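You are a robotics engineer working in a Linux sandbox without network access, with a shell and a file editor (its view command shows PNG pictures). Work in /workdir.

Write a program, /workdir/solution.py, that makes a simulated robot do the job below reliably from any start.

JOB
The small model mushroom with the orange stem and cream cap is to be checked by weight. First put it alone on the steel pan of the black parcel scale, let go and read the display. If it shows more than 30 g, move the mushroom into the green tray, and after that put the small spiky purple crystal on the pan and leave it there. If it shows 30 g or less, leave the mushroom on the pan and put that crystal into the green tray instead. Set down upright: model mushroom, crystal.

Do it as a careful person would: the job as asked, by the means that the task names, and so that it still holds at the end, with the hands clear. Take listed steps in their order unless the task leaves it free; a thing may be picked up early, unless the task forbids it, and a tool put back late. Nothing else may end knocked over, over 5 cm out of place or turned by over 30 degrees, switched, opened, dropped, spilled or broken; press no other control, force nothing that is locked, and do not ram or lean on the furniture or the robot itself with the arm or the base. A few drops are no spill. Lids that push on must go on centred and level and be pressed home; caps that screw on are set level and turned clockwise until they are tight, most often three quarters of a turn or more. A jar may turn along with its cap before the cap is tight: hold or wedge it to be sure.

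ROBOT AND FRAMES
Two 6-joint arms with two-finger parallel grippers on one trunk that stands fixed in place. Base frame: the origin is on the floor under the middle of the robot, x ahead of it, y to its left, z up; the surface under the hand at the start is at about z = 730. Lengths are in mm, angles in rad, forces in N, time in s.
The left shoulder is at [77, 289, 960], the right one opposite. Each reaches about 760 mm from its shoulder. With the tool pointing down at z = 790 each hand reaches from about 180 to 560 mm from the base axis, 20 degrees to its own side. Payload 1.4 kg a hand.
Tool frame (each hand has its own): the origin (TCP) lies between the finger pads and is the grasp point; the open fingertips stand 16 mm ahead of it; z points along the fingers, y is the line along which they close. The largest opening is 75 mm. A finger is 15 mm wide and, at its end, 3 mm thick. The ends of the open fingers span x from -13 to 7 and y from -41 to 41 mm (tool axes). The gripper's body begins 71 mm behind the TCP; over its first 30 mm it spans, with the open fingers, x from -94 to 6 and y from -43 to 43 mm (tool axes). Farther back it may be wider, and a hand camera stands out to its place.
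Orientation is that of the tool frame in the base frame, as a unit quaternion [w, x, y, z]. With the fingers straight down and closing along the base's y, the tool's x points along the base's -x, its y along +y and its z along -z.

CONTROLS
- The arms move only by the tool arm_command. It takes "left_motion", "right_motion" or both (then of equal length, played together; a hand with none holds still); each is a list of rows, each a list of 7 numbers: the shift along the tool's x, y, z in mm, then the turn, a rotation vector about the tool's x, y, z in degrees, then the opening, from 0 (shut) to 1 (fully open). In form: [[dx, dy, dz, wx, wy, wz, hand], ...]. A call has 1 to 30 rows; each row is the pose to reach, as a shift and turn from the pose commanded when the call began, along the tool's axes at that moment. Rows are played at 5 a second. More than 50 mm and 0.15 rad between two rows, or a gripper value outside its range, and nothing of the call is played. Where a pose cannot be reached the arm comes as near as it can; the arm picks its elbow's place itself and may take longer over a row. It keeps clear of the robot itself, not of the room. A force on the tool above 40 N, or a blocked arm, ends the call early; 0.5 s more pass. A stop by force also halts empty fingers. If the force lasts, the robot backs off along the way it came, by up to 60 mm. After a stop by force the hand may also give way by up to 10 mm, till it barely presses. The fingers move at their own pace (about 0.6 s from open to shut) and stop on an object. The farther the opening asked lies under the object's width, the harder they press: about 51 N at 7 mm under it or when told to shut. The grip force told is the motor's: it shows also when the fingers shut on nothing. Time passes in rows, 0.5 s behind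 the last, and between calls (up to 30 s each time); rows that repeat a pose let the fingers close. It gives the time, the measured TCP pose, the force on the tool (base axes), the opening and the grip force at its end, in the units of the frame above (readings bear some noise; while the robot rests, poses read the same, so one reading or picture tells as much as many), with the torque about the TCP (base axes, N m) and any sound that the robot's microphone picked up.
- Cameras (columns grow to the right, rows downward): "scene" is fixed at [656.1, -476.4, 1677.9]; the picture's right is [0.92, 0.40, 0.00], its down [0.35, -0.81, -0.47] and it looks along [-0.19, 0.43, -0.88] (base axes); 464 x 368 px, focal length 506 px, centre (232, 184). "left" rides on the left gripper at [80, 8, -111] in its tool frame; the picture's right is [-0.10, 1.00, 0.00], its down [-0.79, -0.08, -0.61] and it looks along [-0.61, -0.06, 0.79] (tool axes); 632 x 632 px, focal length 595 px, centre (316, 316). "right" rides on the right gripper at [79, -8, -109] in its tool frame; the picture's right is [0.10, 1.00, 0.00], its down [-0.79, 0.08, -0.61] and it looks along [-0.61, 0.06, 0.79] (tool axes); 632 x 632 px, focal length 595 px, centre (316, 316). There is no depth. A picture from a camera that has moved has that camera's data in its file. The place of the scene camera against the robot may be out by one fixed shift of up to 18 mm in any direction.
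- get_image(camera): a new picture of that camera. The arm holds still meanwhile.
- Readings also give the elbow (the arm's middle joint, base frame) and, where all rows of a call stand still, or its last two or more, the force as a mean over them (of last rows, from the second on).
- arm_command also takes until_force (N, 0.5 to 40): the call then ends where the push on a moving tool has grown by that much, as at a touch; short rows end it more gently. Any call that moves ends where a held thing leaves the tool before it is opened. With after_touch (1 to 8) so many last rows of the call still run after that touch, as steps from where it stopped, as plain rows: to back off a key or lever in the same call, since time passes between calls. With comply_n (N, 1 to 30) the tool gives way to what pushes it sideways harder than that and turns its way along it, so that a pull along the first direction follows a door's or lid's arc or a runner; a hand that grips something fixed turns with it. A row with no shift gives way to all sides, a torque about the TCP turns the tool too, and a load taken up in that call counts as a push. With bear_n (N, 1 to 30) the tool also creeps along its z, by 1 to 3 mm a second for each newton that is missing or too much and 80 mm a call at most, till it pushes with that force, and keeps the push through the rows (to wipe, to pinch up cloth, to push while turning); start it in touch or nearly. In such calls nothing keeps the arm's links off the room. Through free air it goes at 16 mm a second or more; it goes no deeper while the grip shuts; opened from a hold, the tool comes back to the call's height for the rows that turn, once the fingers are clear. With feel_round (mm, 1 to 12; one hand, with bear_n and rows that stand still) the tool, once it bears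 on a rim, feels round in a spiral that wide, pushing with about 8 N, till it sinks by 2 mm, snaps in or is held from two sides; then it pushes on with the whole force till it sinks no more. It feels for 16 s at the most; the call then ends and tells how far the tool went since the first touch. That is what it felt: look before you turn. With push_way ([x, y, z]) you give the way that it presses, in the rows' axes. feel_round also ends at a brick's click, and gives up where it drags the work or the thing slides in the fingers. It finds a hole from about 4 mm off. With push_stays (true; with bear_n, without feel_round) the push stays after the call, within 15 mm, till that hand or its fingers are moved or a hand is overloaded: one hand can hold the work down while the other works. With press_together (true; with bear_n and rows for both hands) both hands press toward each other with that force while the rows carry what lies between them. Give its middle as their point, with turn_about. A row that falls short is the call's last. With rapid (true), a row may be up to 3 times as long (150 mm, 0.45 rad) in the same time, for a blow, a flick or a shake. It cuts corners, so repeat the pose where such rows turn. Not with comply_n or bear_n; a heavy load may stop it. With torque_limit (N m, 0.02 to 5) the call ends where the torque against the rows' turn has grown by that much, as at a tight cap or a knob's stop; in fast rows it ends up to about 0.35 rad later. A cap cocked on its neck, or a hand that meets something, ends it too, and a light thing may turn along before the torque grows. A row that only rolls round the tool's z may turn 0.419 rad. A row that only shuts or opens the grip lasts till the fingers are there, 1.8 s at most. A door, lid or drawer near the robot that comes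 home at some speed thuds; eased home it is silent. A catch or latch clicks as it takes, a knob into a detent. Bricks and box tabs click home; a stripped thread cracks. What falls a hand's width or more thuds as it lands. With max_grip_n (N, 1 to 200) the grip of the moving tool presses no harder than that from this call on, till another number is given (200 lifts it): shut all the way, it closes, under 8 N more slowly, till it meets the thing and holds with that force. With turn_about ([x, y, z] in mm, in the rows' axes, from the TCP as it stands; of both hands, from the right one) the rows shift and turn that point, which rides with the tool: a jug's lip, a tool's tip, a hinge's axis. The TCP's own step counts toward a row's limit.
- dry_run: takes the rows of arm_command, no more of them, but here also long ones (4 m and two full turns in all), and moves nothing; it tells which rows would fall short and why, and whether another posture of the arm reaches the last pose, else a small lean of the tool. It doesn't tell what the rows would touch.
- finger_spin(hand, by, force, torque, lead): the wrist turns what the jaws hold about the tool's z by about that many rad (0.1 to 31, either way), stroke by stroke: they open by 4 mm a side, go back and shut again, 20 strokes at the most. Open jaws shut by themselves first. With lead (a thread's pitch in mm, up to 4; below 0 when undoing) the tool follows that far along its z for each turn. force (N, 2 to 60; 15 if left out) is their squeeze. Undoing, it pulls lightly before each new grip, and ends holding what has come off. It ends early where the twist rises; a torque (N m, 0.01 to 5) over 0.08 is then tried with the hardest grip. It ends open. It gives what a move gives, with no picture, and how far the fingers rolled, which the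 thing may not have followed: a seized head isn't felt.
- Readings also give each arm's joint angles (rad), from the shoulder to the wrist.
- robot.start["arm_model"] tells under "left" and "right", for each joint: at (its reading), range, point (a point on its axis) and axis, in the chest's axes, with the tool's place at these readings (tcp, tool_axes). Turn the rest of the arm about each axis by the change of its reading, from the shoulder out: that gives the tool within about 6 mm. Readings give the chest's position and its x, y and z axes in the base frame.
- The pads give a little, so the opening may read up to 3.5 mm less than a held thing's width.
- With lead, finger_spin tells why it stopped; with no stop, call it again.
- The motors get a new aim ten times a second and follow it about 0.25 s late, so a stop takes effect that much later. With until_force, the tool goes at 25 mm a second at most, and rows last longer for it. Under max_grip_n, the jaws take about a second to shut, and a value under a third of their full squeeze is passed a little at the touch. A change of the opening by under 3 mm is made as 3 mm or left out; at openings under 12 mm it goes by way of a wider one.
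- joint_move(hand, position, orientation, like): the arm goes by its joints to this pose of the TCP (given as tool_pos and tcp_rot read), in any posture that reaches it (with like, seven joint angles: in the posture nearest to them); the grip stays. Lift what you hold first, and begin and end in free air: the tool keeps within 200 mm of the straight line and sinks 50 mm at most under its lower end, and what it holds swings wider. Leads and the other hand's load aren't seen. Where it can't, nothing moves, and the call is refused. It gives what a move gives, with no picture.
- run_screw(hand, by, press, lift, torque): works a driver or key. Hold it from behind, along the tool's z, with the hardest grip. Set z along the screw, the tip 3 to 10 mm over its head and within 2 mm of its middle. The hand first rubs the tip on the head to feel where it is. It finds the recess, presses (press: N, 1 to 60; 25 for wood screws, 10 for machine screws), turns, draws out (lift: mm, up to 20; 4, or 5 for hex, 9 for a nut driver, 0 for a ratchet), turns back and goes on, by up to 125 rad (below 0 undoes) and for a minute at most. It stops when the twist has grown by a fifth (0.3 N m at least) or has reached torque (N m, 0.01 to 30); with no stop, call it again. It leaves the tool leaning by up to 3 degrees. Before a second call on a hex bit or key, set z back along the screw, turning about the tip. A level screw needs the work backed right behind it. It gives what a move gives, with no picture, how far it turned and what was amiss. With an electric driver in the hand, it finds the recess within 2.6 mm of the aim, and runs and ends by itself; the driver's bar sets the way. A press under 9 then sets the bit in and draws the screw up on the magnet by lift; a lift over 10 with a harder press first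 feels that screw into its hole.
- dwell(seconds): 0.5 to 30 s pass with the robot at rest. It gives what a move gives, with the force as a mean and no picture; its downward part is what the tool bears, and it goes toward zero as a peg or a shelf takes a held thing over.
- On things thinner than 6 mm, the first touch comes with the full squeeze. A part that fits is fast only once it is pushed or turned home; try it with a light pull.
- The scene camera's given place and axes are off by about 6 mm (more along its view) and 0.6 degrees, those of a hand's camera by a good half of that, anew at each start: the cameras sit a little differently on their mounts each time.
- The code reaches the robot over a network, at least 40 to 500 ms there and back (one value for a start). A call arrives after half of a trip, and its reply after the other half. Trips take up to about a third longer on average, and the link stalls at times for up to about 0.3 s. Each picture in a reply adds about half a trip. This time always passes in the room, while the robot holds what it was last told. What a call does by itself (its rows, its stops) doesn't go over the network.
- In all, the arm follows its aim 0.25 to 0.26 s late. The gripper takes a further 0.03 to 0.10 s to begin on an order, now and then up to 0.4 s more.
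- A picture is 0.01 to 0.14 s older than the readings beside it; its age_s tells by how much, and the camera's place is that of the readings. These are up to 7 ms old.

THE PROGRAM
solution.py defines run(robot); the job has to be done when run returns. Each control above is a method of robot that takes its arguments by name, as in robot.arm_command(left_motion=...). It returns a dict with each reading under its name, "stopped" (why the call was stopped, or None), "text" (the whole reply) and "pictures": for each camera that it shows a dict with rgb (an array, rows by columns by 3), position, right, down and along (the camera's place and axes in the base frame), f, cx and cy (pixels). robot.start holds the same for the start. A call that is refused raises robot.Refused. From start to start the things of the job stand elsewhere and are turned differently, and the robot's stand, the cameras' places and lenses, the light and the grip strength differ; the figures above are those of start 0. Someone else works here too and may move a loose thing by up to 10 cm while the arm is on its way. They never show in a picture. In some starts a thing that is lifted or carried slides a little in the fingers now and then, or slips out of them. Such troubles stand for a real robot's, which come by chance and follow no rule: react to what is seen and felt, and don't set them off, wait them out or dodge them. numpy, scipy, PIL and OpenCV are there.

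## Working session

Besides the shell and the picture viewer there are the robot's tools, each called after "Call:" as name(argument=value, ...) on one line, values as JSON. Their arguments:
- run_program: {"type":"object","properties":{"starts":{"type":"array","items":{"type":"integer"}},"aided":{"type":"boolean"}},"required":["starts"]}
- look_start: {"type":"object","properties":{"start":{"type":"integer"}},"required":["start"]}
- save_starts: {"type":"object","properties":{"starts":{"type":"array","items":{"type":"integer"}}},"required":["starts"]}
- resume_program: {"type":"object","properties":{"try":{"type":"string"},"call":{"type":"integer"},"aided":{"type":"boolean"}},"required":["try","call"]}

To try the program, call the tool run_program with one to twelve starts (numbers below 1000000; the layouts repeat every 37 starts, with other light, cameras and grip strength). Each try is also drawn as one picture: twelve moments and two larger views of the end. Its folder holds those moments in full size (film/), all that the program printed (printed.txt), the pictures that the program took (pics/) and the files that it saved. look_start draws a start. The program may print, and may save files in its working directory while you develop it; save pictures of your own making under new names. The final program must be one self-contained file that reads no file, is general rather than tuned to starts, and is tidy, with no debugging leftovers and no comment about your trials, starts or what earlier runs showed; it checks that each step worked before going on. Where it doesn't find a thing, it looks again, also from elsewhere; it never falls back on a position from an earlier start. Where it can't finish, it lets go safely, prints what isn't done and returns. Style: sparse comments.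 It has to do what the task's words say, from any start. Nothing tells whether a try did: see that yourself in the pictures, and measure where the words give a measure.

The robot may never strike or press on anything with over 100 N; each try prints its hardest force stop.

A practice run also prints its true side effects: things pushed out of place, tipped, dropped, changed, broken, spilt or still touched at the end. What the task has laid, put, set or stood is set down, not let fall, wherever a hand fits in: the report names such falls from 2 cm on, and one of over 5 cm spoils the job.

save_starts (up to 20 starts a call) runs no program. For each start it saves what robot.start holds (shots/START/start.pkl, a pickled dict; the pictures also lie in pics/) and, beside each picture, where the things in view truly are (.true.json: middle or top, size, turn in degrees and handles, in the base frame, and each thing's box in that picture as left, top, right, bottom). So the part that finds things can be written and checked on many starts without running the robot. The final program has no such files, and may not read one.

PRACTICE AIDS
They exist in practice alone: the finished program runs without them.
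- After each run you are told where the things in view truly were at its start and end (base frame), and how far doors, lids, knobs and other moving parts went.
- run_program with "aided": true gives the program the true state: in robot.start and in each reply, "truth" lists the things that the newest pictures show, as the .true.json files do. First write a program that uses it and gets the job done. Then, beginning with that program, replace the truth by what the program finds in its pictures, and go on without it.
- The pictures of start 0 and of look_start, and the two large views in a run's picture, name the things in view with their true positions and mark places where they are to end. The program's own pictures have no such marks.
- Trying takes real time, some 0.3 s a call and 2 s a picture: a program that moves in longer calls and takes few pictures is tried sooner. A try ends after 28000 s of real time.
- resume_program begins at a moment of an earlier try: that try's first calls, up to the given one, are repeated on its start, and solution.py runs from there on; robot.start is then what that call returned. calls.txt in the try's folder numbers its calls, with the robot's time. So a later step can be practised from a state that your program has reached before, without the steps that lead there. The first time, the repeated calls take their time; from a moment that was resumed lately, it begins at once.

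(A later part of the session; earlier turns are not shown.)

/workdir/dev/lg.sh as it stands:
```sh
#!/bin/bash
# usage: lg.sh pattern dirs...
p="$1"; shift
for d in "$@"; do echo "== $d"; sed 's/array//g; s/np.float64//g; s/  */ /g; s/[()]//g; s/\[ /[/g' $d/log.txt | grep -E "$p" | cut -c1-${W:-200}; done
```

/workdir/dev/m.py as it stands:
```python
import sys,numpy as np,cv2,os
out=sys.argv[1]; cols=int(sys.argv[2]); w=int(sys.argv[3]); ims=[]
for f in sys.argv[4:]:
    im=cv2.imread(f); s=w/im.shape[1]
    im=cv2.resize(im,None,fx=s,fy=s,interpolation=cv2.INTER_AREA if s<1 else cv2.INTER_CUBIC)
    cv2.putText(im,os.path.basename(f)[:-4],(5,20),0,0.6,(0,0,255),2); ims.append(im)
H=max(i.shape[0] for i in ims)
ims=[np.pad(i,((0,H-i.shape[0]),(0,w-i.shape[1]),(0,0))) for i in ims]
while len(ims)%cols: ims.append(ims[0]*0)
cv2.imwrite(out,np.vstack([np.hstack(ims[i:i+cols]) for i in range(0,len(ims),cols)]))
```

Call:
run_program(starts=[1,2,3,4,5,7,8,9,10,11], aided=true)

```text
start 1: the program ran to its end; ended at 239 s after 149 calls; force stops 0; side effects: none; picture: runs/009_start1/film.png
truly, at the start (base frame, mm): model mushroom middle [552.0, -199.0, 761.0], turned 63.0 degrees; parcel scale pan top [468.0, 90.0, 748.0], turned -90.0 degrees; finished parts tray middle [663.0, 55.0, 740.0], turned -13.0 degrees; model crystal middle [552.0, -130.0, 751.0], turned 59.0 degrees; parcel scale tare button middle [364.0, 35.0, 749.0], slid to -0.0 (shut 0.0, open 2.0); parcel scale middle [450.0, 90.0, 739.0], turned -90.0 degrees; ring diorama middle [450.0, -365.0, 829.0], turned -142.0 degrees; model cat middle [369.0, -268.0, 750.0], turned -126.0 degrees; model penguin middle [385.0, -150.0, 747.0], turned -144.0 degrees; model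 frog middle [450.0, -160.0, 745.0], turned -142.0 degrees; model turtle middle [386.0, -208.0, 738.0], turned -121.0 degrees
truly, at the end (base frame, mm): model mushroom middle [679.0, 56.0, 765.0], turned 153.0 degrees; parcel scale pan top [468.0, 90.0, 748.0], turned -90.0 degrees; finished parts tray middle [663.0, 55.0, 740.0], turned -13.0 degrees; model crystal middle [469.0, 89.0, 769.0], turned 72.0 degrees; ring diorama middle [450.0, -365.0, 829.0], turned -142.0 degrees; model cat middle [369.0, -268.0, 750.0], turned -126.0 degrees; model turtle middle [386.0, -208.0, 738.0], turned -121.0 degrees; model penguin middle [385.0, -150.0, 747.0], turned -144.0 degrees
truly, parts that move: parcel scale tare button slides from 0 (shut) to 2 (open) mm: -0 at the start, -0 to -0 on the way, -0 at the end; first jointed lizard sixth link turns from -30 (shut) to 30 (open) degrees: -14 at the start, -14 to -14 on the way, -14 at the end; first jointed lizard fifth link turns from -30 (shut) to 30 (open) degrees: -22 at the start, -22 to -22 on the way, -22 at the end; first jointed lizard fourth link turns from -30 (shut) to 30 (open) degrees: -16 at the start, -16 to -16 on the way, -16 at the end; first jointed lizard third link turns from -30 (shut) to 30 (open) degrees: 8 at the start, 8 to 8 on the way, 8 at the end; first jointed lizard second link turns from -30 (shut) to 30 (open) degrees: 18 at the start, 18 to 18 on the way, 18 at the end; second jointed lizard sixth link turns from -30 (shut) to 30 (open) degrees: -14 at the start, -14 to -14 on the way, -14 at the end; first jointed lizard first link turns from -30 (shut) to 30 (open) degrees: 14 at the start, 14 to 14 on the way, 14 at the end
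The display shows 55 g.
Trying again: the mushroom is not where it was.
Done.

start 2: the program ran to its end; ended at 208 s after 143 calls; force stops 0; side effects: none; picture: runs/009_start2/film.png
truly, at the start (base frame, mm): model mushroom middle [527.0, -200.0, 761.0], turned 128.0 degrees; parcel scale pan top [468.0, 90.0, 748.0], turned -90.0 degrees; finished parts tray middle [666.0, 160.0, 740.0], turned 46.0 degrees; model crystal middle [501.0, -38.0, 751.0], turned -23.0 degrees; parcel scale tare button middle [364.0, 35.0, 749.0], slid to -0.0 (shut 0.0, open 2.0); ring diorama middle [450.0, -365.0, 829.0], turned -142.0 degrees; parcel scale middle [450.0, 90.0, 739.0], turned -90.0 degrees; model cat middle [370.0, -268.0, 750.0], turned -126.0 degrees; model penguin middle [385.0, -150.0, 747.0], turned -144.0 degrees; model turtle middle [386.0, -208.0, 738.0], turned -121.0 degrees; model frog middle [450.0, -160.0, 745.0], turned -142.0 degrees; first jointed lizard sixth link middle [610.0, -248.0, 735.0], turned to -14.0 degrees (shut -30.0, open 30.0); second jointed lizard sixth link middle [645.0, -280.0, 735.0], turned to -14.0 degrees (shut -30.0, open 30.0)
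truly, at the end (base frame, mm): model mushroom middle [678.0, 153.0, 765.0], turned -162.0 degrees; parcel scale pan top [468.0, 90.0, 748.0], turned -90.0 degrees; finished parts tray middle [666.0, 160.0, 740.0], turned 46.0 degrees; model crystal middle [475.0, 89.0, 769.0], turned -12.0 degrees; ring diorama middle [450.0, -365.0, 829.0], turned -142.0 degrees; model cat middle [370.0, -268.0, 750.0], turned -126.0 degrees; model turtle middle [386.0, -208.0, 738.0], turned -121.0 degrees
truly, parts that move: parcel scale tare button slides from 0 (shut) to 2 (open) mm: -0 at the start, -0 to -0 on the way, -0 at the end; first jointed lizard sixth link turns from -30 (shut) to 30 (open) degrees: -14 at the start, -14 to -14 on the way, -14 at the end; second jointed lizard sixth link turns from -30 (shut) to 30 (open) degrees: -14 at the start, -14 to -14 on the way, -14 at the end; first jointed lizard fifth link turns from -30 (shut) to 30 (open) degrees: -22 at the start, -22 to -22 on the way, -22 at the end; first jointed lizard fourth link turns from -30 (shut) to 30 (open) degrees: -16 at the start, -16 to -16 on the way, -16 at the end; first jointed lizard third link turns from -30 (shut) to 30 (open) degrees: 8 at the start, 8 to 8 on the way, 8 at the end; first jointed lizard second link turns from -30 (shut) to 30 (open) degrees: 18 at the start, 18 to 18 on the way, 18 at the end; first jointed lizard first link turns from -30 (shut) to 30 (open) degrees: 14 at the start, 14 to 14 on the way, 14 at the end
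Trying again: the mushroom is not where it was.
The display shows 55 g.
Done.

start 3: the program ran to its end; ended at 165 s after 127 calls; force stops 0; side effects: none; picture: runs/009_start3/film.png
truly, at the start (base frame, mm): model mushroom middle [532.0, -228.0, 761.0], turned -139.0 degrees; parcel scale pan top [468.0, 90.0, 748.0], turned -90.0 degrees; finished parts tray middle [664.0, 168.0, 740.0], turned -151.0 degrees; model crystal middle [374.0, -64.0, 751.0], turned -20.0 degrees; parcel scale tare button middle [364.0, 35.0, 749.0], slid to -0.0 (shut 0.0, open 2.0); parcel scale middle [450.0, 90.0, 739.0], turned -90.0 degrees; ring diorama middle [450.0, -365.0, 829.0], turned -142.0 degrees; model cat middle [369.0, -268.0, 750.0], turned -126.0 degrees; model turtle middle [386.0, -208.0, 738.0], turned -121.0 degrees; model penguin middle [385.0, -150.0, 747.0], turned -144.0 degrees; model frog middle [450.0, -160.0, 745.0], turned -142.0 degrees
truly, at the end (base frame, mm): model mushroom middle [680.0, 167.0, 765.0], turned -15.0 degrees; parcel scale pan top [468.0, 90.0, 748.0], turned -90.0 degrees; finished parts tray middle [664.0, 168.0, 740.0], turned -151.0 degrees; model crystal middle [480.0, 97.0, 769.0], turned -13.0 degrees; ring diorama middle [450.0, -365.0, 829.0], turned -142.0 degrees; model cat middle [369.0, -268.0, 750.0], turned -126.0 degrees; model turtle middle [386.0, -208.0, 738.0], turned -121.0 degrees; model penguin middle [385.0, -150.0, 747.0], turned -144.0 degrees
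truly, parts that move: parcel scale tare button slides from 0 (shut) to 2 (open) mm: -0 at the start, -0 to -0 on the way, -0 at the end; first jointed lizard sixth link turns from -30 (shut) to 30 (open) degrees: -14 at the start, -14 to -14 on the way, -14 at the end; first jointed lizard fifth link turns from -30 (shut) to 30 (open) degrees: -22 at the start, -22 to -22 on the way, -22 at the end; first jointed lizard fourth link turns from -30 (shut) to 30 (open) degrees: -16 at the start, -16 to -16 on the way, -16 at the end; first jointed lizard third link turns from -30 (shut) to 30 (open) degrees: 8 at the start, 8 to 8 on the way, 8 at the end; first jointed lizard second link turns from -30 (shut) to 30 (open) degrees: 18 at the start, 18 to 18 on the way, 18 at the end; second jointed lizard sixth link turns from -30 (shut) to 30 (open) degrees: -14 at the start, -14 to -14 on the way, -14 at the end; first jointed lizard first link turns from -30 (shut) to 30 (open) degrees: 14 at the start, 14 to 14 on the way, 14 at the end
The display shows 55 g.
Done.

start 4: the program ran to its end; ended at 202 s after 156 calls; force stops 0; side effects: none; picture: runs/009_start4/film.png
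truly, at the start (base frame, mm): model mushroom middle [505.0, -232.0, 761.0], turned -160.0 degrees; parcel scale pan top [418.0, 90.0, 748.0], turned -90.0 degrees; finished parts tray middle [621.0, 33.0, 740.0], turned 134.0 degrees; model crystal middle [470.0, -121.0, 751.0], turned -19.0 degrees; model penguin middle [335.0, -150.0, 747.0], turned -144.0 degrees; parcel scale tare button middle [314.0, 35.0, 749.0], slid to -0.0 (shut 0.0, open 2.0); model frog middle [400.0, -160.0, 745.0], turned -142.0 degrees; model turtle middle [336.0, -208.0, 738.0], turned -121.0 degrees; parcel scale middle [400.0, 90.0, 739.0], turned -90.0 degrees; ring diorama middle [400.0, -365.0, 829.0], turned -142.0 degrees; first jointed lizard sixth link middle [560.0, -248.0, 735.0], turned to -14.0 degrees (shut -30.0, open 30.0); first jointed lizard fifth link middle [587.0, -236.0, 736.0], turned to -22.0 degrees (shut -30.0, open 30.0); first jointed lizard fourth link middle [610.0, -217.0, 736.0], turned to -16.0 degrees (shut -30.0, open 30.0); first jointed lizard third link middle [624.0, -192.0, 737.0], turned to 8.0 degrees (shut -30.0, open 30.0); second jointed lizard sixth link middle [595.0, -280.0, 735.0], turned to -14.0 degrees (shut -30.0, open 30.0); first jointed lizard second link middle [637.0, -165.0, 738.0], turned to 18.0 degrees (shut -30.0, open 30.0)
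truly, at the end (base frame, mm): model mushroom middle [631.0, 29.0, 765.0], turned -59.0 degrees; parcel scale pan top [418.0, 90.0, 748.0], turned -90.0 degrees; finished parts tray middle [621.0, 33.0, 740.0], turned 134.0 degrees; model crystal middle [429.0, 82.0, 769.0], turned 4.0 degrees; ring diorama middle [400.0, -365.0, 829.0], turned -142.0 degrees; model cat middle [319.0, -268.0, 750.0], turned -126.0 degrees; model turtle middle [336.0, -208.0, 738.0], turned -121.0 degrees; model penguin middle [335.0, -150.0, 747.0], turned -144.0 degrees; model frog middle [400.0, -160.0, 745.0], turned -142.0 degrees
truly, parts that move: parcel scale tare button slides from 0 (shut) to 2 (open) mm: -0 at the start, -0 to -0 on the way, -0 at the end; first jointed lizard sixth link turns from -30 (shut) to 30 (open) degrees: -14 at the start, -14 to -14 on the way, -14 at the end; first jointed lizard fifth link turns from -30 (shut) to 30 (open) degrees: -22 at the start, -22 to -22 on the way, -22 at the end; first jointed lizard fourth link turns from -30 (shut) to 30 (open) degrees: -16 at the start, -16 to -16 on the way, -16 at the end; first jointed lizard third link turns from -30 (shut) to 30 (open) degrees: 8 at the start, 8 to 8 on the way, 8 at the end; second jointed lizard sixth link turns from -30 (shut) to 30 (open) degrees: -14 at the start, -14 to -14 on the way, -14 at the end; first jointed lizard second link turns from -30 (shut) to 30 (open) degrees: 18 at the start, 18 to 18 on the way, 18 at the end; second jointed lizard fifth link turns from -30 (shut) to 30 (open) degrees: -22 at the start, -22 to -22 on the way, -22 at the end
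Trying again: the mushroom is not where it was.
The display shows 55 g.
Done.

start 5: the program ran to its end; ended at 219 s after 161 calls; force stops 0; side effects: none; picture: runs/009_start5/film.png
truly, at the start (base frame, mm): model mushroom middle [563.0, -235.0, 761.0], turned -171.0 degrees; parcel scale pan top [468.0, 90.0, 748.0], turned -90.0 degrees; finished parts tray middle [655.0, 105.0, 740.0], turned 112.0 degrees; model crystal middle [416.0, -32.0, 751.0], turned 120.0 degrees; parcel scale tare button middle [364.0, 35.0, 749.0], slid to -0.0 (shut 0.0, open 2.0); parcel scale middle [450.0, 90.0, 739.0], turned -90.0 degrees; ring diorama middle [450.0, -365.0, 829.0], turned -142.0 degrees; model cat middle [370.0, -268.0, 750.0], turned -126.0 degrees; model penguin middle [385.0, -150.0, 747.0], turned -144.0 degrees; model frog middle [450.0, -160.0, 745.0], turned -142.0 degrees; model turtle middle [386.0, -208.0, 738.0], turned -121.0 degrees
truly, at the end (base frame, mm): model mushroom middle [660.0, 95.0, 765.0], turned -60.0 degrees; parcel scale pan top [468.0, 90.0, 748.0], turned -90.0 degrees; finished parts tray middle [655.0, 105.0, 740.0], turned 112.0 degrees; model crystal middle [467.0, 90.0, 769.0], turned 139.0 degrees; ring diorama middle [450.0, -365.0, 829.0], turned -142.0 degrees; model cat middle [370.0, -268.0, 750.0], turned -126.0 degrees; model turtle middle [386.0, -208.0, 738.0], turned -121.0 degrees
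truly, parts that move: parcel scale tare button slides from 0 (shut) to 2 (open) mm: -0 at the start, -0 to -0 on the way, -0 at the end; first jointed lizard sixth link turns from -30 (shut) to 30 (open) degrees: -14 at the start, -14 to -14 on the way, -14 at the end; first jointed lizard fifth link turns from -30 (shut) to 30 (open) degrees: -22 at the start, -22 to -22 on the way, -22 at the end; first jointed lizard fourth link turns from -30 (shut) to 30 (open) degrees: -16 at the start, -16 to -16 on the way, -16 at the end; second jointed lizard sixth link turns from -30 (shut) to 30 (open) degrees: -14 at the start, -14 to -14 on the way, -14 at the end; first jointed lizard third link turns from -30 (shut) to 30 (open) degrees: 8 at the start, 8 to 8 on the way, 8 at the end; first jointed lizard second link turns from -30 (shut) to 30 (open) degrees: 18 at the start, 18 to 18 on the way, 18 at the end; second jointed lizard fifth link turns from -30 (shut) to 30 (open) degrees: -22 at the start, -22 to -22 on the way, -22 at the end
The display shows 55 g.
Done.

start 7: the program ran to its end; ended at 245 s after 152 calls; force stops 0; side effects: none; picture: runs/009_start7/film.png
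truly, at the start (base frame, mm): model mushroom middle [513.0, -217.0, 761.0], turned -165.0 degrees; parcel scale pan top [418.0, 90.0, 748.0], turned -90.0 degrees; finished parts tray middle [651.0, 166.0, 740.0], turned -61.0 degrees; model crystal middle [361.0, -68.0, 751.0], turned 142.0 degrees; ring diorama middle [400.0, -365.0, 829.0], turned -142.0 degrees; parcel scale tare button middle [314.0, 35.0, 749.0], slid to -0.0 (shut 0.0, open 2.0); parcel scale middle [400.0, 90.0, 739.0], turned -90.0 degrees; model cat middle [319.0, -268.0, 750.0], turned -126.0 degrees; model turtle middle [336.0, -208.0, 738.0], turned -121.0 degrees; model penguin middle [335.0, -150.0, 747.0], turned -144.0 degrees; model frog middle [400.0, -160.0, 745.0], turned -142.0 degrees; first jointed lizard sixth link middle [560.0, -248.0, 735.0], turned to -14.0 degrees (shut -30.0, open 30.0)
truly, at the end (base frame, mm): model mushroom middle [662.0, 163.0, 765.0], turned -73.0 degrees; parcel scale pan top [418.0, 90.0, 748.0], turned -90.0 degrees; finished parts tray middle [651.0, 166.0, 740.0], turned -61.0 degrees; model crystal middle [431.0, 98.0, 769.0], turned 153.0 degrees; ring diorama middle [400.0, -365.0, 829.0], turned -142.0 degrees; model cat middle [319.0, -268.0, 750.0], turned -126.0 degrees; model turtle middle [336.0, -208.0, 738.0], turned -121.0 degrees; model penguin middle [335.0, -150.0, 747.0], turned -144.0 degrees
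truly, parts that move: parcel scale tare button slides from 0 (shut) to 2 (open) mm: -0 at the start, -0 to -0 on the way, -0 at the end; first jointed lizard sixth link turns from -30 (shut) to 30 (open) degrees: -14 at the start, -14 to -14 on the way, -14 at the end; first jointed lizard fifth link turns from -30 (shut) to 30 (open) degrees: -22 at the start, -22 to -22 on the way, -22 at the end; first jointed lizard fourth link turns from -30 (shut) to 30 (open) degrees: -16 at the start, -16 to -16 on the way, -16 at the end; second jointed lizard sixth link turns from -30 (shut) to 30 (open) degrees: -14 at the start, -14 to -14 on the way, -14 at the end; first jointed lizard third link turns from -30 (shut) to 30 (open) degrees: 8 at the start, 8 to 8 on the way, 8 at the end; first jointed lizard second link turns from -30 (shut) to 30 (open) degrees: 18 at the start, 18 to 18 on the way, 18 at the end; second jointed lizard fifth link turns from -30 (shut) to 30 (open) degrees: -22 at the start, -22 to -22 on the way, -22 at the end
The display shows 55 g.
Trying again: the mushroom is not where it was.
Done.

start 8: the program ran to its end; ended at 218 s after 129 calls; force stops 0; side effects: none; picture: runs/009_start8/film.png
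truly, at the start (base frame, mm): model mushroom middle [414.0, -227.0, 761.0], turned -105.0 degrees; parcel scale pan top [418.0, 90.0, 748.0], turned -90.0 degrees; finished parts tray middle [583.0, -5.0, 740.0], turned 90.0 degrees; model crystal middle [329.0, -82.0, 751.0], turned 135.0 degrees; parcel scale tare button middle [314.0, 35.0, 749.0], slid to -0.0 (shut 0.0, open 2.0); model penguin middle [335.0, -150.0, 747.0], turned -144.0 degrees; model turtle middle [336.0, -208.0, 738.0], turned -121.0 degrees; model cat middle [319.0, -268.0, 750.0], turned -126.0 degrees; model frog middle [400.0, -160.0, 745.0], turned -142.0 degrees; ring diorama middle [400.0, -365.0, 829.0], turned -142.0 degrees; parcel scale middle [400.0, 90.0, 739.0], turned -90.0 degrees; first jointed lizard sixth link middle [560.0, -248.0, 735.0], turned to -14.0 degrees (shut -30.0, open 30.0); first jointed lizard fifth link middle [587.0, -236.0, 736.0], turned to -22.0 degrees (shut -30.0, open 30.0); second jointed lizard sixth link middle [595.0, -280.0, 735.0], turned to -14.0 degrees (shut -30.0, open 30.0); first jointed lizard fourth link middle [610.0, -217.0, 736.0], turned to -16.0 degrees (shut -30.0, open 30.0); first jointed lizard third link middle [624.0, -192.0, 737.0], turned to 8.0 degrees (shut -30.0, open 30.0)
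truly, at the end (base frame, mm): model mushroom middle [593.0, -8.0, 765.0], turned -38.0 degrees; parcel scale pan top [418.0, 90.0, 748.0], turned -90.0 degrees; finished parts tray middle [583.0, -5.0, 740.0], turned 90.0 degrees; model crystal middle [419.0, 89.0, 769.0], turned 155.0 degrees; ring diorama middle [400.0, -365.0, 829.0], turned -142.0 degrees; model cat middle [319.0, -268.0, 750.0], turned -126.0 degrees; model turtle middle [336.0, -208.0, 738.0], turned -121.0 degrees; model penguin middle [335.0, -150.0, 747.0], turned -144.0 degrees; model frog middle [400.0, -160.0, 745.0], turned -142.0 degrees
truly, parts that move: parcel scale tare button slides from 0 (shut) to 2 (open) mm: -0 at the start, -0 to -0 on the way, -0 at the end; first jointed lizard sixth link turns from -30 (shut) to 30 (open) degrees: -14 at the start, -14 to -14 on the way, -14 at the end; first jointed lizard fifth link turns from -30 (shut) to 30 (open) degrees: -22 at the start, -22 to -22 on the way, -22 at the end; second jointed lizard sixth link turns from -30 (shut) to 30 (open) degrees: -14 at the start, -14 to -14 on the way, -14 at the end; first jointed lizard fourth link turns from -30 (shut) to 30 (open) degrees: -16 at the start, -16 to -16 on the way, -16 at the end; first jointed lizard third link turns from -30 (shut) to 30 (open) degrees: 8 at the start, 8 to 8 on the way, 8 at the end; first jointed lizard second link turns from -30 (shut) to 30 (open) degrees: 18 at the start, 18 to 18 on the way, 18 at the end; second jointed lizard fifth link turns from -30 (shut) to 30 (open) degrees: -22 at the start, -22 to -22 on the way, -22 at the end
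The display shows 55 g.
Done.

start 9: the program ran to its end; ended at 249 s after 145 calls; force stops 0; side effects: none; picture: runs/009_start9/film.png
truly, at the start (base frame, mm): model mushroom middle [590.0, -227.0, 761.0], turned -32.0 degrees; parcel scale pan top [518.0, 90.0, 748.0], turned -90.0 degrees; finished parts tray middle [716.0, 47.0, 740.0], turned -14.0 degrees; model crystal middle [452.0, -79.0, 751.0], turned 13.0 degrees; parcel scale tare button middle [414.0, 35.0, 749.0], slid to -0.0 (shut 0.0, open 2.0); parcel scale middle [500.0, 90.0, 739.0], turned -90.0 degrees; ring diorama middle [500.0, -365.0, 829.0], turned -142.0 degrees; model cat middle [419.0, -268.0, 750.0], turned -126.0 degrees; model penguin middle [435.0, -150.0, 747.0], turned -144.0 degrees; model frog middle [500.0, -160.0, 745.0], turned -142.0 degrees; model turtle middle [436.0, -208.0, 738.0], turned -121.0 degrees
truly, at the end (base frame, mm): model mushroom middle [701.0, 49.0, 765.0], turned -7.0 degrees; parcel scale pan top [518.0, 90.0, 748.0], turned -90.0 degrees; finished parts tray middle [716.0, 47.0, 740.0], turned -14.0 degrees; model crystal middle [528.0, 83.0, 769.0], turned 33.0 degrees; ring diorama middle [516.0, -370.0, 829.0], turned -147.0 degrees; model cat middle [419.0, -268.0, 750.0], turned -126.0 degrees; model turtle middle [436.0, -208.0, 738.0], turned -121.0 degrees
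truly, parts that move: parcel scale tare button slides from 0 (shut) to 2 (open) mm: -0 at the start, -0 to -0 on the way, -0 at the end; first jointed lizard sixth link turns from -30 (shut) to 30 (open) degrees: -14 at the start, -14 to -14 on the way, -14 at the end; first jointed lizard fifth link turns from -30 (shut) to 30 (open) degrees: -22 at the start, -22 to -22 on the way, -22 at the end; second jointed lizard sixth link turns from -30 (shut) to 30 (open) degrees: -14 at the start, -14 to -14 on the way, -14 at the end; first jointed lizard fourth link turns from -30 (shut) to 30 (open) degrees: -16 at the start, -16 to -16 on the way, -16 at the end; first jointed lizard third link turns from -30 (shut) to 30 (open) degrees: 8 at the start, 8 to 8 on the way, 8 at the end; second jointed lizard fifth link turns from -30 (shut) to 30 (open) degrees: -22 at the start, -22 to -22 on the way, -22 at the end; second jointed lizard fourth link turns from -30 (shut) to 30 (open) degrees: -16 at the start, -16 to -16 on the way, -16 at the end
The display shows 55 g.
Done.

start 10: the program ran to its end; ended at 191 s after 142 calls; force stops 0; side effects: none; picture: runs/009_start10/film.png
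truly, at the start (base frame, mm): model mushroom middle [542.0, -294.0, 761.0], turned -83.0 degrees; parcel scale pan top [418.0, 90.0, 748.0], turned -90.0 degrees; finished parts tray middle [636.0, 25.0, 740.0], turned 3.0 degrees; model crystal middle [450.0, -71.0, 751.0], turned 130.0 degrees; parcel scale tare button middle [314.0, 35.0, 749.0], slid to -0.0 (shut 0.0, open 2.0); ring diorama middle [400.0, -365.0, 829.0], turned -142.0 degrees; parcel scale middle [400.0, 90.0, 739.0], turned -90.0 degrees; model penguin middle [335.0, -150.0, 747.0], turned -144.0 degrees; model cat middle [319.0, -268.0, 750.0], turned -126.0 degrees; model frog middle [400.0, -160.0, 745.0], turned -142.0 degrees; model turtle middle [336.0, -208.0, 738.0], turned -121.0 degrees; second jointed lizard sixth link middle [595.0, -280.0, 735.0], turned to -14.0 degrees (shut -30.0, open 30.0); first jointed lizard sixth link middle [560.0, -248.0, 735.0], turned to -14.0 degrees (shut -30.0, open 30.0)
truly, at the end (base frame, mm): model mushroom middle [637.0, 20.0, 765.0], turned -91.0 degrees; parcel scale pan top [418.0, 90.0, 748.0], turned -90.0 degrees; finished parts tray middle [636.0, 25.0, 740.0], turned 3.0 degrees; model crystal middle [424.0, 107.0, 769.0], turned 130.0 degrees; ring diorama middle [396.0, -367.0, 829.0], turned -141.0 degrees; model cat middle [319.0, -268.0, 750.0], turned -126.0 degrees; model turtle middle [336.0, -208.0, 738.0], turned -121.0 degrees
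truly, parts that move: parcel scale tare button slides from 0 (shut) to 2 (open) mm: -0 at the start, -0 to -0 on the way, -0 at the end; second jointed lizard sixth link turns from -30 (shut) to 30 (open) degrees: -14 at the start, -14 to -14 on the way, -14 at the end; first jointed lizard sixth link turns from -30 (shut) to 30 (open) degrees: -14 at the start, -14 to -14 on the way, -14 at the end; first jointed lizard fifth link turns from -30 (shut) to 30 (open) degrees: -22 at the start, -22 to -22 on the way, -22 at the end; first jointed lizard fourth link turns from -30 (shut) to 30 (open) degrees: -16 at the start, -16 to -16 on the way, -16 at the end; first jointed lizard third link turns from -30 (shut) to 30 (open) degrees: 8 at the start, 8 to 8 on the way, 8 at the end; second jointed lizard fifth link turns from -30 (shut) to 30 (open) degrees: -22 at the start, -22 to -22 on the way, -22 at the end; second jointed lizard fourth link turns from -30 (shut) to 30 (open) degrees: -16 at the start, -16 to -16 on the way, -16 at the end
The display shows 55 g.
Trying again: the crystal is not where it was.
Done.

start 11: the program ran to its end; ended at 211 s after 150 calls; force stops 0; side effects: none; picture: runs/009_start11/film.png
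truly, at the start (base frame, mm): model mushroom middle [521.0, -163.0, 761.0], turned -121.0 degrees; parcel scale pan top [418.0, 140.0, 748.0], turned -90.0 degrees; finished parts tray middle [624.0, 225.0, 740.0], turned 158.0 degrees; model crystal middle [376.0, 14.0, 751.0], turned 130.0 degrees; ring diorama middle [400.0, -315.0, 829.0], turned -142.0 degrees; parcel scale middle [400.0, 140.0, 739.0], turned -90.0 degrees; parcel scale tare button middle [314.0, 85.0, 749.0], slid to -0.0 (shut 0.0, open 2.0); model cat middle [319.0, -218.0, 750.0], turned -126.0 degrees; model turtle middle [336.0, -158.0, 738.0], turned -121.0 degrees; second jointed lizard sixth link middle [595.0, -230.0, 735.0], turned to -14.0 degrees (shut -30.0, open 30.0); first jointed lizard sixth link middle [560.0, -198.0, 735.0], turned to -14.0 degrees (shut -30.0, open 30.0); ring diorama middle [720.0, -330.0, 829.0], turned -145.0 degrees; second jointed lizard fifth link middle [622.0, -229.0, 735.0], turned to -22.0 degrees (shut -30.0, open 30.0); model frog middle [400.0, -110.0, 745.0], turned -142.0 degrees; first jointed lizard fifth link middle [588.0, -186.0, 736.0], turned to -22.0 degrees (shut -30.0, open 30.0); model penguin middle [335.0, -100.0, 747.0], turned -144.0 degrees
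truly, at the end (base frame, mm): model mushroom middle [630.0, 221.0, 765.0], turned -48.0 degrees; parcel scale pan top [418.0, 140.0, 748.0], turned -90.0 degrees; finished parts tray middle [624.0, 225.0, 740.0], turned 158.0 degrees; model crystal middle [418.0, 146.0, 769.0], turned 158.0 degrees; ring diorama middle [400.0, -315.0, 829.0], turned -142.0 degrees; model cat middle [319.0, -218.0, 750.0], turned -126.0 degrees; model turtle middle [336.0, -158.0, 738.0], turned -121.0 degrees; parcel scale middle [400.0, 140.0, 739.0], turned -90.0 degrees
truly, parts that move: parcel scale tare button slides from 0 (shut) to 2 (open) mm: -0 at the start, -0 to -0 on the way, -0 at the end; second jointed lizard sixth link turns from -30 (shut) to 30 (open) degrees: -14 at the start, -14 to -14 on the way, -14 at the end; first jointed lizard sixth link turns from -30 (shut) to 30 (open) degrees: -14 at the start, -14 to -14 on the way, -14 at the end; second jointed lizard fifth link turns from -30 (shut) to 30 (open) degrees: -22 at the start, -22 to -22 on the way, -22 at the end; first jointed lizard fifth link turns from -30 (shut) to 30 (open) degrees: -22 at the start, -22 to -22 on the way, -22 at the end; second jointed lizard fourth link turns from -30 (shut) to 30 (open) degrees: -16 at the start, -16 to -16 on the way, -16 at the end; first jointed lizard fourth link turns from -30 (shut) to 30 (open) degrees: -16 at the start, -16 to -16 on the way, -16 at the end; first jointed lizard third link turns from -30 (shut) to 30 (open) degrees: 8 at the start, 8 to 8 on the way, 8 at the end
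The display shows 55 g.
Done.
```

```bash
cd /workdir && dev/lg.sh 'find_ring|#3 survey' runs/009_start*; dev/lg.sh 'route|follow r|cheap' runs/009_start9 runs/009_start10 | awk '/==/{n=0} n++<30' | grep -v 'follow l' | cut -c1-150
```

```text
== runs/009_start1
 6.0 #3 survey [457.2 94.4 0. ] [671.8 62.5 2.9] [[450.0, 90.0, 739.0], -90.0, [663.0, 55.0, 740.0], -13.0]
 33.0 #19 find_ring [459.9 -363.1 35.9]
== runs/009_start10
 6.1 #3 survey [397.9 96.3 0. ] [636.5 34. 0.1] [[400.0, 90.0, 739.0], -90.0, [636.0, 25.0, 740.0], 3.0]
 27.9 #19 find_ring [399.5 -358.2 31.6]
== runs/009_start11
 5.5 #3 survey [394.3 145.7 -0. ] [619. 234.3 2.8] [[400.0, 140.0, 739.0], -90.0, [624.0, 225.0, 740.0], 158.0]
 28.3 #19 find_ring [390.4 -313.9 35.2]
== runs/009_start2
 6.0 #3 survey [452. 97.6 0. ] [666.9 173.2 0.8] [[450.0, 90.0, 739.0], -90.0, [666.0, 160.0, 740.0], 46.0]
 19.8 #11 find_ring [453.9 -353.2 38.3]
== runs/009_start3
 5.7 #3 survey [452.7 92.1 -0. ] [669.2 172.8 0.5] [[450.0, 90.0, 739.0], -90.0, [664.0, 168.0, 740.0], -151.0]
 17.6 #11 find_ring [453.5 -372.2 39.6]
== runs/009_start4
 6.8 #3 survey [393.4 88.2 -0. ] [618.9 28.7 2.3] [[400.0, 90.0, 739.0], -90.0, [621.0, 33.0, 740.0], 134.0]
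 28.0 #19 find_ring [390. -383. 39.3]
== runs/009_start5
 5.9 #3 survey [427.7 81.5 0. ] [633.3 98.3 2. ] [[450.0, 90.0, 739.0], -90.0, [655.0, 105.0, 740.0], 112.0]
 28.5 #19 find_ring [428.7 -365.8 27.7]
== runs/009_start7
 6.3 #3 survey [406.3 100.6 -0. ] [660. 177.8 2.1] [[400.0, 90.0, 739.0], -90.0, [651.0, 166.0, 740.0], -61.0]
 32.0 #19 find_ring [412.1 -362.9 35.1]
== runs/009_start8
 7.0 #3 survey [398.3 97.9 0. ] [581.1 0.1 1.6] [[400.0, 90.0, 739.0], -90.0, [583.0, -5.0, 740.0], 90.0]
 23.5 #11 find_ring [393.4 -357. 39.8]
== runs/009_start9
 6.5 #3 survey [487.6 75.8 -0. ] [704.6 34.1 2.9] [[500.0, 90.0, 739.0], -90.0, [716.0, 47.0, 740.0], -14.0]
 32.5 #19 find_ring None
== runs/009_start9
 6.5 #2 follow r to [272.2 -497.6 1010. -43. 0. 20.1] err [0.4 1.6 1. 0.2 -0.1 0. ] lead [-1. -0.9 -0.3] w 75.0
 6.5 #3 route [279.7 -400.2 998.6 -24.4 -0.1 19.8] [285.9 -222.1 1012.1 -9.6 0. 16.3] cost [0. 0.1 0.2]
 10.4 #4 follow r to [290. -149.9 1010. -14.3 0. 25.8] err [-1.5 1.2 -1.4 0.3 -0. -0.4] lead [4.2 0.8 1.3] w 75.0
 10.4 #5 route [300.6 -142.5 1006.4 -7.8 0. 25.2] [297.8 -160. 1014.8 -3.8 0. 25.4] cost [0.2 0.1 0.1]
 12.9 #6 follow r to [290. -149.9 1010. 2.9 0. 25.8] err [-0.5 -0.7 0.2 -0.3 0.1 0.1] lead [-0.2 1.1 -0.3] w 75.0
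 12.9 #7 route [301.5 -157. 1006.8 -6.9 0.1 25.8] [298.4 -167.6 1012. -14.5 0. 25.4] cost [0.1 0.1 0.3]
 15.8 #8 follow r to [290. -149.9 1010. -28.6 0. 25.8] err [-0.1 -0.1 -1.7 -0.1 -0.3 0.2] lead [1.3 0.3 1.3] w 75.0
 15.8 #9 route [317. -197.2 990. -16.8 -0.2 26.4] [311.4 -210.8 998.7 -7. 0. 28.4] cost [0.3 0.1 0.1]
 19.2 #10 follow r to [290. -149.9 1010. 17.2 0. 25.8] err [0.2 -0.2 -0.3 -0.2 0.1 -0.1] lead [0. 1.4 0.9] w 75.0
 19.2 #11 route [301.9 -156.6 1006.5 10.4 0.1 25.7] [298.6 -167.4 1011.9 5.6 0.1 25.4] cost [0. 0. 0.1]
 21.8 #12 follow r to [290. -149.9 1010. -5.7 0. 25.8] err [0.7 0.6 -0.2 0.2 -0.1 -0.2] lead [0.1 -0.2 0.5] w 75.0
 21.8 #13 route [297.2 -112.3 1015.9 2.9 -0. 22.5] [289.2 -99.2 1032.6 9. -0. 19.8] cost [0.1 0.1 0.1]
 24.6 #14 follow r to [276.2 -58.8 1036.1 17.7 0. 17.2] err [-0.7 -1.5 0.2 -0.1 -0.1 0.1] lead [-0.1 2.4 -0.7] w 75.0
 24.6 #15 route [217.2 -69.6 1008. 5.7 4.3 21.6] [245.3 -187.7 1013.2 -25.9 0. 18.1] cost [0.1 0.2 6.4]
 28.5 #16 follow r to [250. -170. 1030. -28.6 0. 17.2] err [0.4 0.6 -0.5 0. -0.1 -0.3] lead [0.1 1.7 0.3] w 75.0
 28.5 #17 route [274.9 -197.4 999.8 -23.3 -0.1 18.8] [235.5 -470.8 1027.6 26.6 0. 16.4] cost [6.3 0.3 0.3]
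 32.5 #18 follow r to [250. -480. 1030. 25.8 0. 17.2] err [1.6 -0.7 -1.1 -0.3 -0.1 -0.1] lead [0.9 -0.9 0.5] w 75.0
 32.5 #19 route [293.9 -363.6 1030.1 29.5 -0. 21.6] [332.8 -263.7 1019.2 43.5 -0. 27.9] cost [0.3 0.1 0.1]
 36.7 #20 follow r to [372.8 -222.2 1013.5 52. 0. 34.4] err [-1.6 -0.5 -1.5 0. 0.4 -0.3] lead [3.9 2.5 1.4] w 75.0
 36.7 #21 route [399.4 -220.3 1008.8 32.1 -3.3 30.1] [274.2 -423.4 1046.7 -20.7 0. 24.5] cost [0.1 0. 0. ]
 41.9 #22 follow r to [272.2 -497.6 1010. -43. 0. 20.1] err [-0.9 0.4 -0.8 0.3 0.1 -0.1] lead [2.6 -3.3 0.9] w 75.0
 41.9 #22 route [277.7 380.9 1008.7 23.8 0. 22. ] [283.9 265.5 1009.3 4.7 0. 23.9] cost [0. 0. 0.]
 45.5 #24 route [290.5 151.1 1008.6 -8.4 0.2 25.7] [290.2 150.6 1009.3 -2.8 0.1 25.7] cost [0. 0.1 0.1]
 47.9 #26 route [287.2 181.6 1013.9 -4.2 0. 24.6] [286.8 183.3 1009. -19.6 0. 25.4] cost [0.1 0. 0. ]
 51.0 #28 route [275.6 194.1 1018.7 -15.6 -0.1 24.1] [303.5 189.8 1007.8 -0.4 -0. 25.7] cost [0. 0. 0.2]
 54.5 #30 route [289.2 168.9 1018.1 10.9 0. 25. ] [297.6 187.7 1008.5 3.2 0. 25.2] cost [0.2 0.1 0.1]
 57.4 #32 route [291.4 171.3 1018.2 -12.1 0.1 22.8] [293.1 192.9 1026.5 -18.6 0. 20. ] cost [0.1 0. 0. ]
 59.8 #34 route [281.2 302.4 1029.2 2. 1.4 16.8] [275.6 408.5 1013.1 24.5 0.7 19.7] cost [0. 0. 0.]
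 64.4 #36 cheapest_move 6.7 'right', [577.9, -240.5, 775. , 19. , 0. , 40. ], [505.6, 75.7, 793. , 40.1, 0. , 40. ]
== runs/009_start10
 6.1 #2 follow r to [272.2 -497.6 1010. -43. 0. 20.1] err [-0.5 -0.9 0.1 -0.1 0. 0.1] lead [-0.1 1.6 0.6] w 75.0
 6.1 #3 route [278.8 -402.7 998.6 -24.8 0. 19.9] [285.9 -222.1 1012.1 -9.6 0. 16.3] cost [0. 0.1 0.2]
 9.5 #4 follow r to [290. -149.9 1010. -14.3 0. 25.8] err [-0.8 0.9 -0.2 0.3 0. -0.2] lead [3.1 0.9 0.1] w 75.0
 9.5 #5 route [301. -142.9 1007.2 -7.7 -0. 25.4] [298. -160.1 1015.2 -3.8 -0. 25.5] cost [0.2 0.1 0.1]
 11.1 #6 follow r to [290. -149.9 1010. 2.9 0. 25.8] err [-0.9 -1.9 -0.2 -0.4 0.1 0.2] lead [-0.1 2.1 0.6] w 75.0
 11.1 #7 route [301.1 -157.7 1006.7 -7. 0.1 25.8] [298.2 -168. 1012. -14.5 0. 25.5] cost [0.1 0.1 0.3]
 13.2 #8 follow r to [290. -149.9 1010. -28.6 0. 25.8] err [-1.7 -1.7 -1.3 0.1 -0.2 0.2] lead [2.8 2. 0.9] w 75.0
 13.2 #9 route [312.5 -180.7 992.3 -19.1 -0.2 25.1] [288.5 -149. 1021. 14.4 0. 26.1] cost [0.3 0.2 0. ]
 15.7 #10 follow r to [290. -149.9 1010. 17.2 0. 25.8] err [-2. 2. 3.5 0.1 0.1 0.4] lead [1.7 -2.3 -1.7] w 75.0
 15.7 #11 route [300.5 -155.4 1009.2 10.6 0.1 26. ] [297.9 -166.9 1013.2 5.7 0. 25.5] cost [0. 0. 0.1]
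 17.4 #12 follow r to [290. -149.9 1010. -5.7 0. 25.8] err [-0.1 0.8 -0.2 -0.2 -0.1 -0.4] lead [1.6 0.2 0.1] w 75.0
 17.4 #13 route [342. -224.5 1013.7 16. -0.1 25.5] [278. -156.5 1067.6 38.4 -0. 26.6] cost [0.1 0. 0.1]
 20.4 #14 follow r to [343.5 -191.4 1062. 57.8 0. 25.8] err [-0.1 0.4 0.5 -0.5 -0.1 -0.4] lead [1.2 -0.4 -0.9] w 75.0
 20.4 #15 route [362. -195. 963.5 17.3 -3.7 26.3] [295. -204.1 969.2 -12. 0. 15.3] cost [0.1 0.1 9. ]
 24.8 #16 follow r to [250. -170. 1030. -28.6 0. 17.2] err [-3.1 0. -1.5 0.2 0.1 0.2] lead [3. -0.5 4.5] w 75.0
 24.8 #17 route [251.8 -173. 1011.6 -23.4 0. 17.4] [251.3 -473. 1004.3 30.4 0. 18.5] cost [8.3 0.4 3. ]
 27.9 #18 follow r to [250. -480. 1030. 25.8 0. 17.2] err [-1.8 -1.6 0.3 0.2 0.4 0.1] lead [1.5 0.2 -0.9] w 75.0
 27.9 #19 route [237.9 -446.2 983.2 22.1 0.2 16.9] [287.2 -340.8 1008.7 23.5 0.1 26.2] cost [3.8 0.2 0.2]
 31.6 #20 follow r to [343.8 -191.7 1062. 57.7 0. 25.8] err [-3. 2.4 -0. 0.2 0.2 0.1] lead [2.9 -0.6 -0.8] w 75.0
 31.6 #21 route [346.4 -175.4 1038.6 35.2 0.3 24.6] [301.7 -445.7 1011.9 -21.7 0.1 24.5] cost [0.1 0. 0. ]
 36.1 #22 follow r to [272.2 -497.6 1010. -43. 0. 20.1] err [-2.2 0.1 -0.1 0.1 0.1 -0.4] lead [2. -1.6 -0.3] w 75.0
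 36.1 #22 route [278.4 382.3 1009.3 23.7 -0.1 21.7] [284.2 266.2 1009.6 4.7 -0. 23.7] cost [0. 0. 0.]
 39.4 #24 route [301.6 156.2 1004.5 -7.8 0.2 25.1] [298.3 139.4 1013.8 -3.8 0.1 25.3] cost [0. 0.1 0.1]
 41.0 #26 route [268.3 178.8 1019.1 -7.4 -0.1 23. ] [244.7 209.3 1027.1 -17.6 -0. 20.1] cost [0.1 0. 0.3]
 43.2 #28 route [256.6 262. 1035.6 -16.9 2.4 21.2] [249.9 418.5 1015.8 22.6 1.2 20.1] cost [0.2 0. 0. ]
 47.1 #30 cheapest_move 17.5 'right', [541.4, -286.7, 775. , 64.1, 0. , 15. ], [390.9, 71.3, 793. , 48.3, 0. , 15. ]
 47.1 #30 cheapest_move 17.5 'right', [541.4, -286.7, 775. , 64.1, 0. , 15. ], [390.9, 71.3, 793. , 48.3, 0. , 15. ]
 47.1 #30 route [354.1 -449.1 993.8 -19.8 0.1 28.3] [406.6 -172.4 1002. 57.9 0. 20.1] cost [0. 0.1 9.2]
 54.1 #31 follow r to [527.3 -315.8 821. 64.1 0. 15. ] err [-0.4 0. 2.9 -0.2 0.2 -0.1] lead [-0.2 -2.1 -5.1] w 75.0
```

```bash
cd /workdir && for s in 1 2 3 4 5 7 8 9 10 11; do cp runs/009_start$s/map.png view/s$s.png; done; python3 dev/m.py view/a.png 4 420 view/s{1,2,3,4,5,7,8,9,10,11}.png
```

```text
(no output)
```

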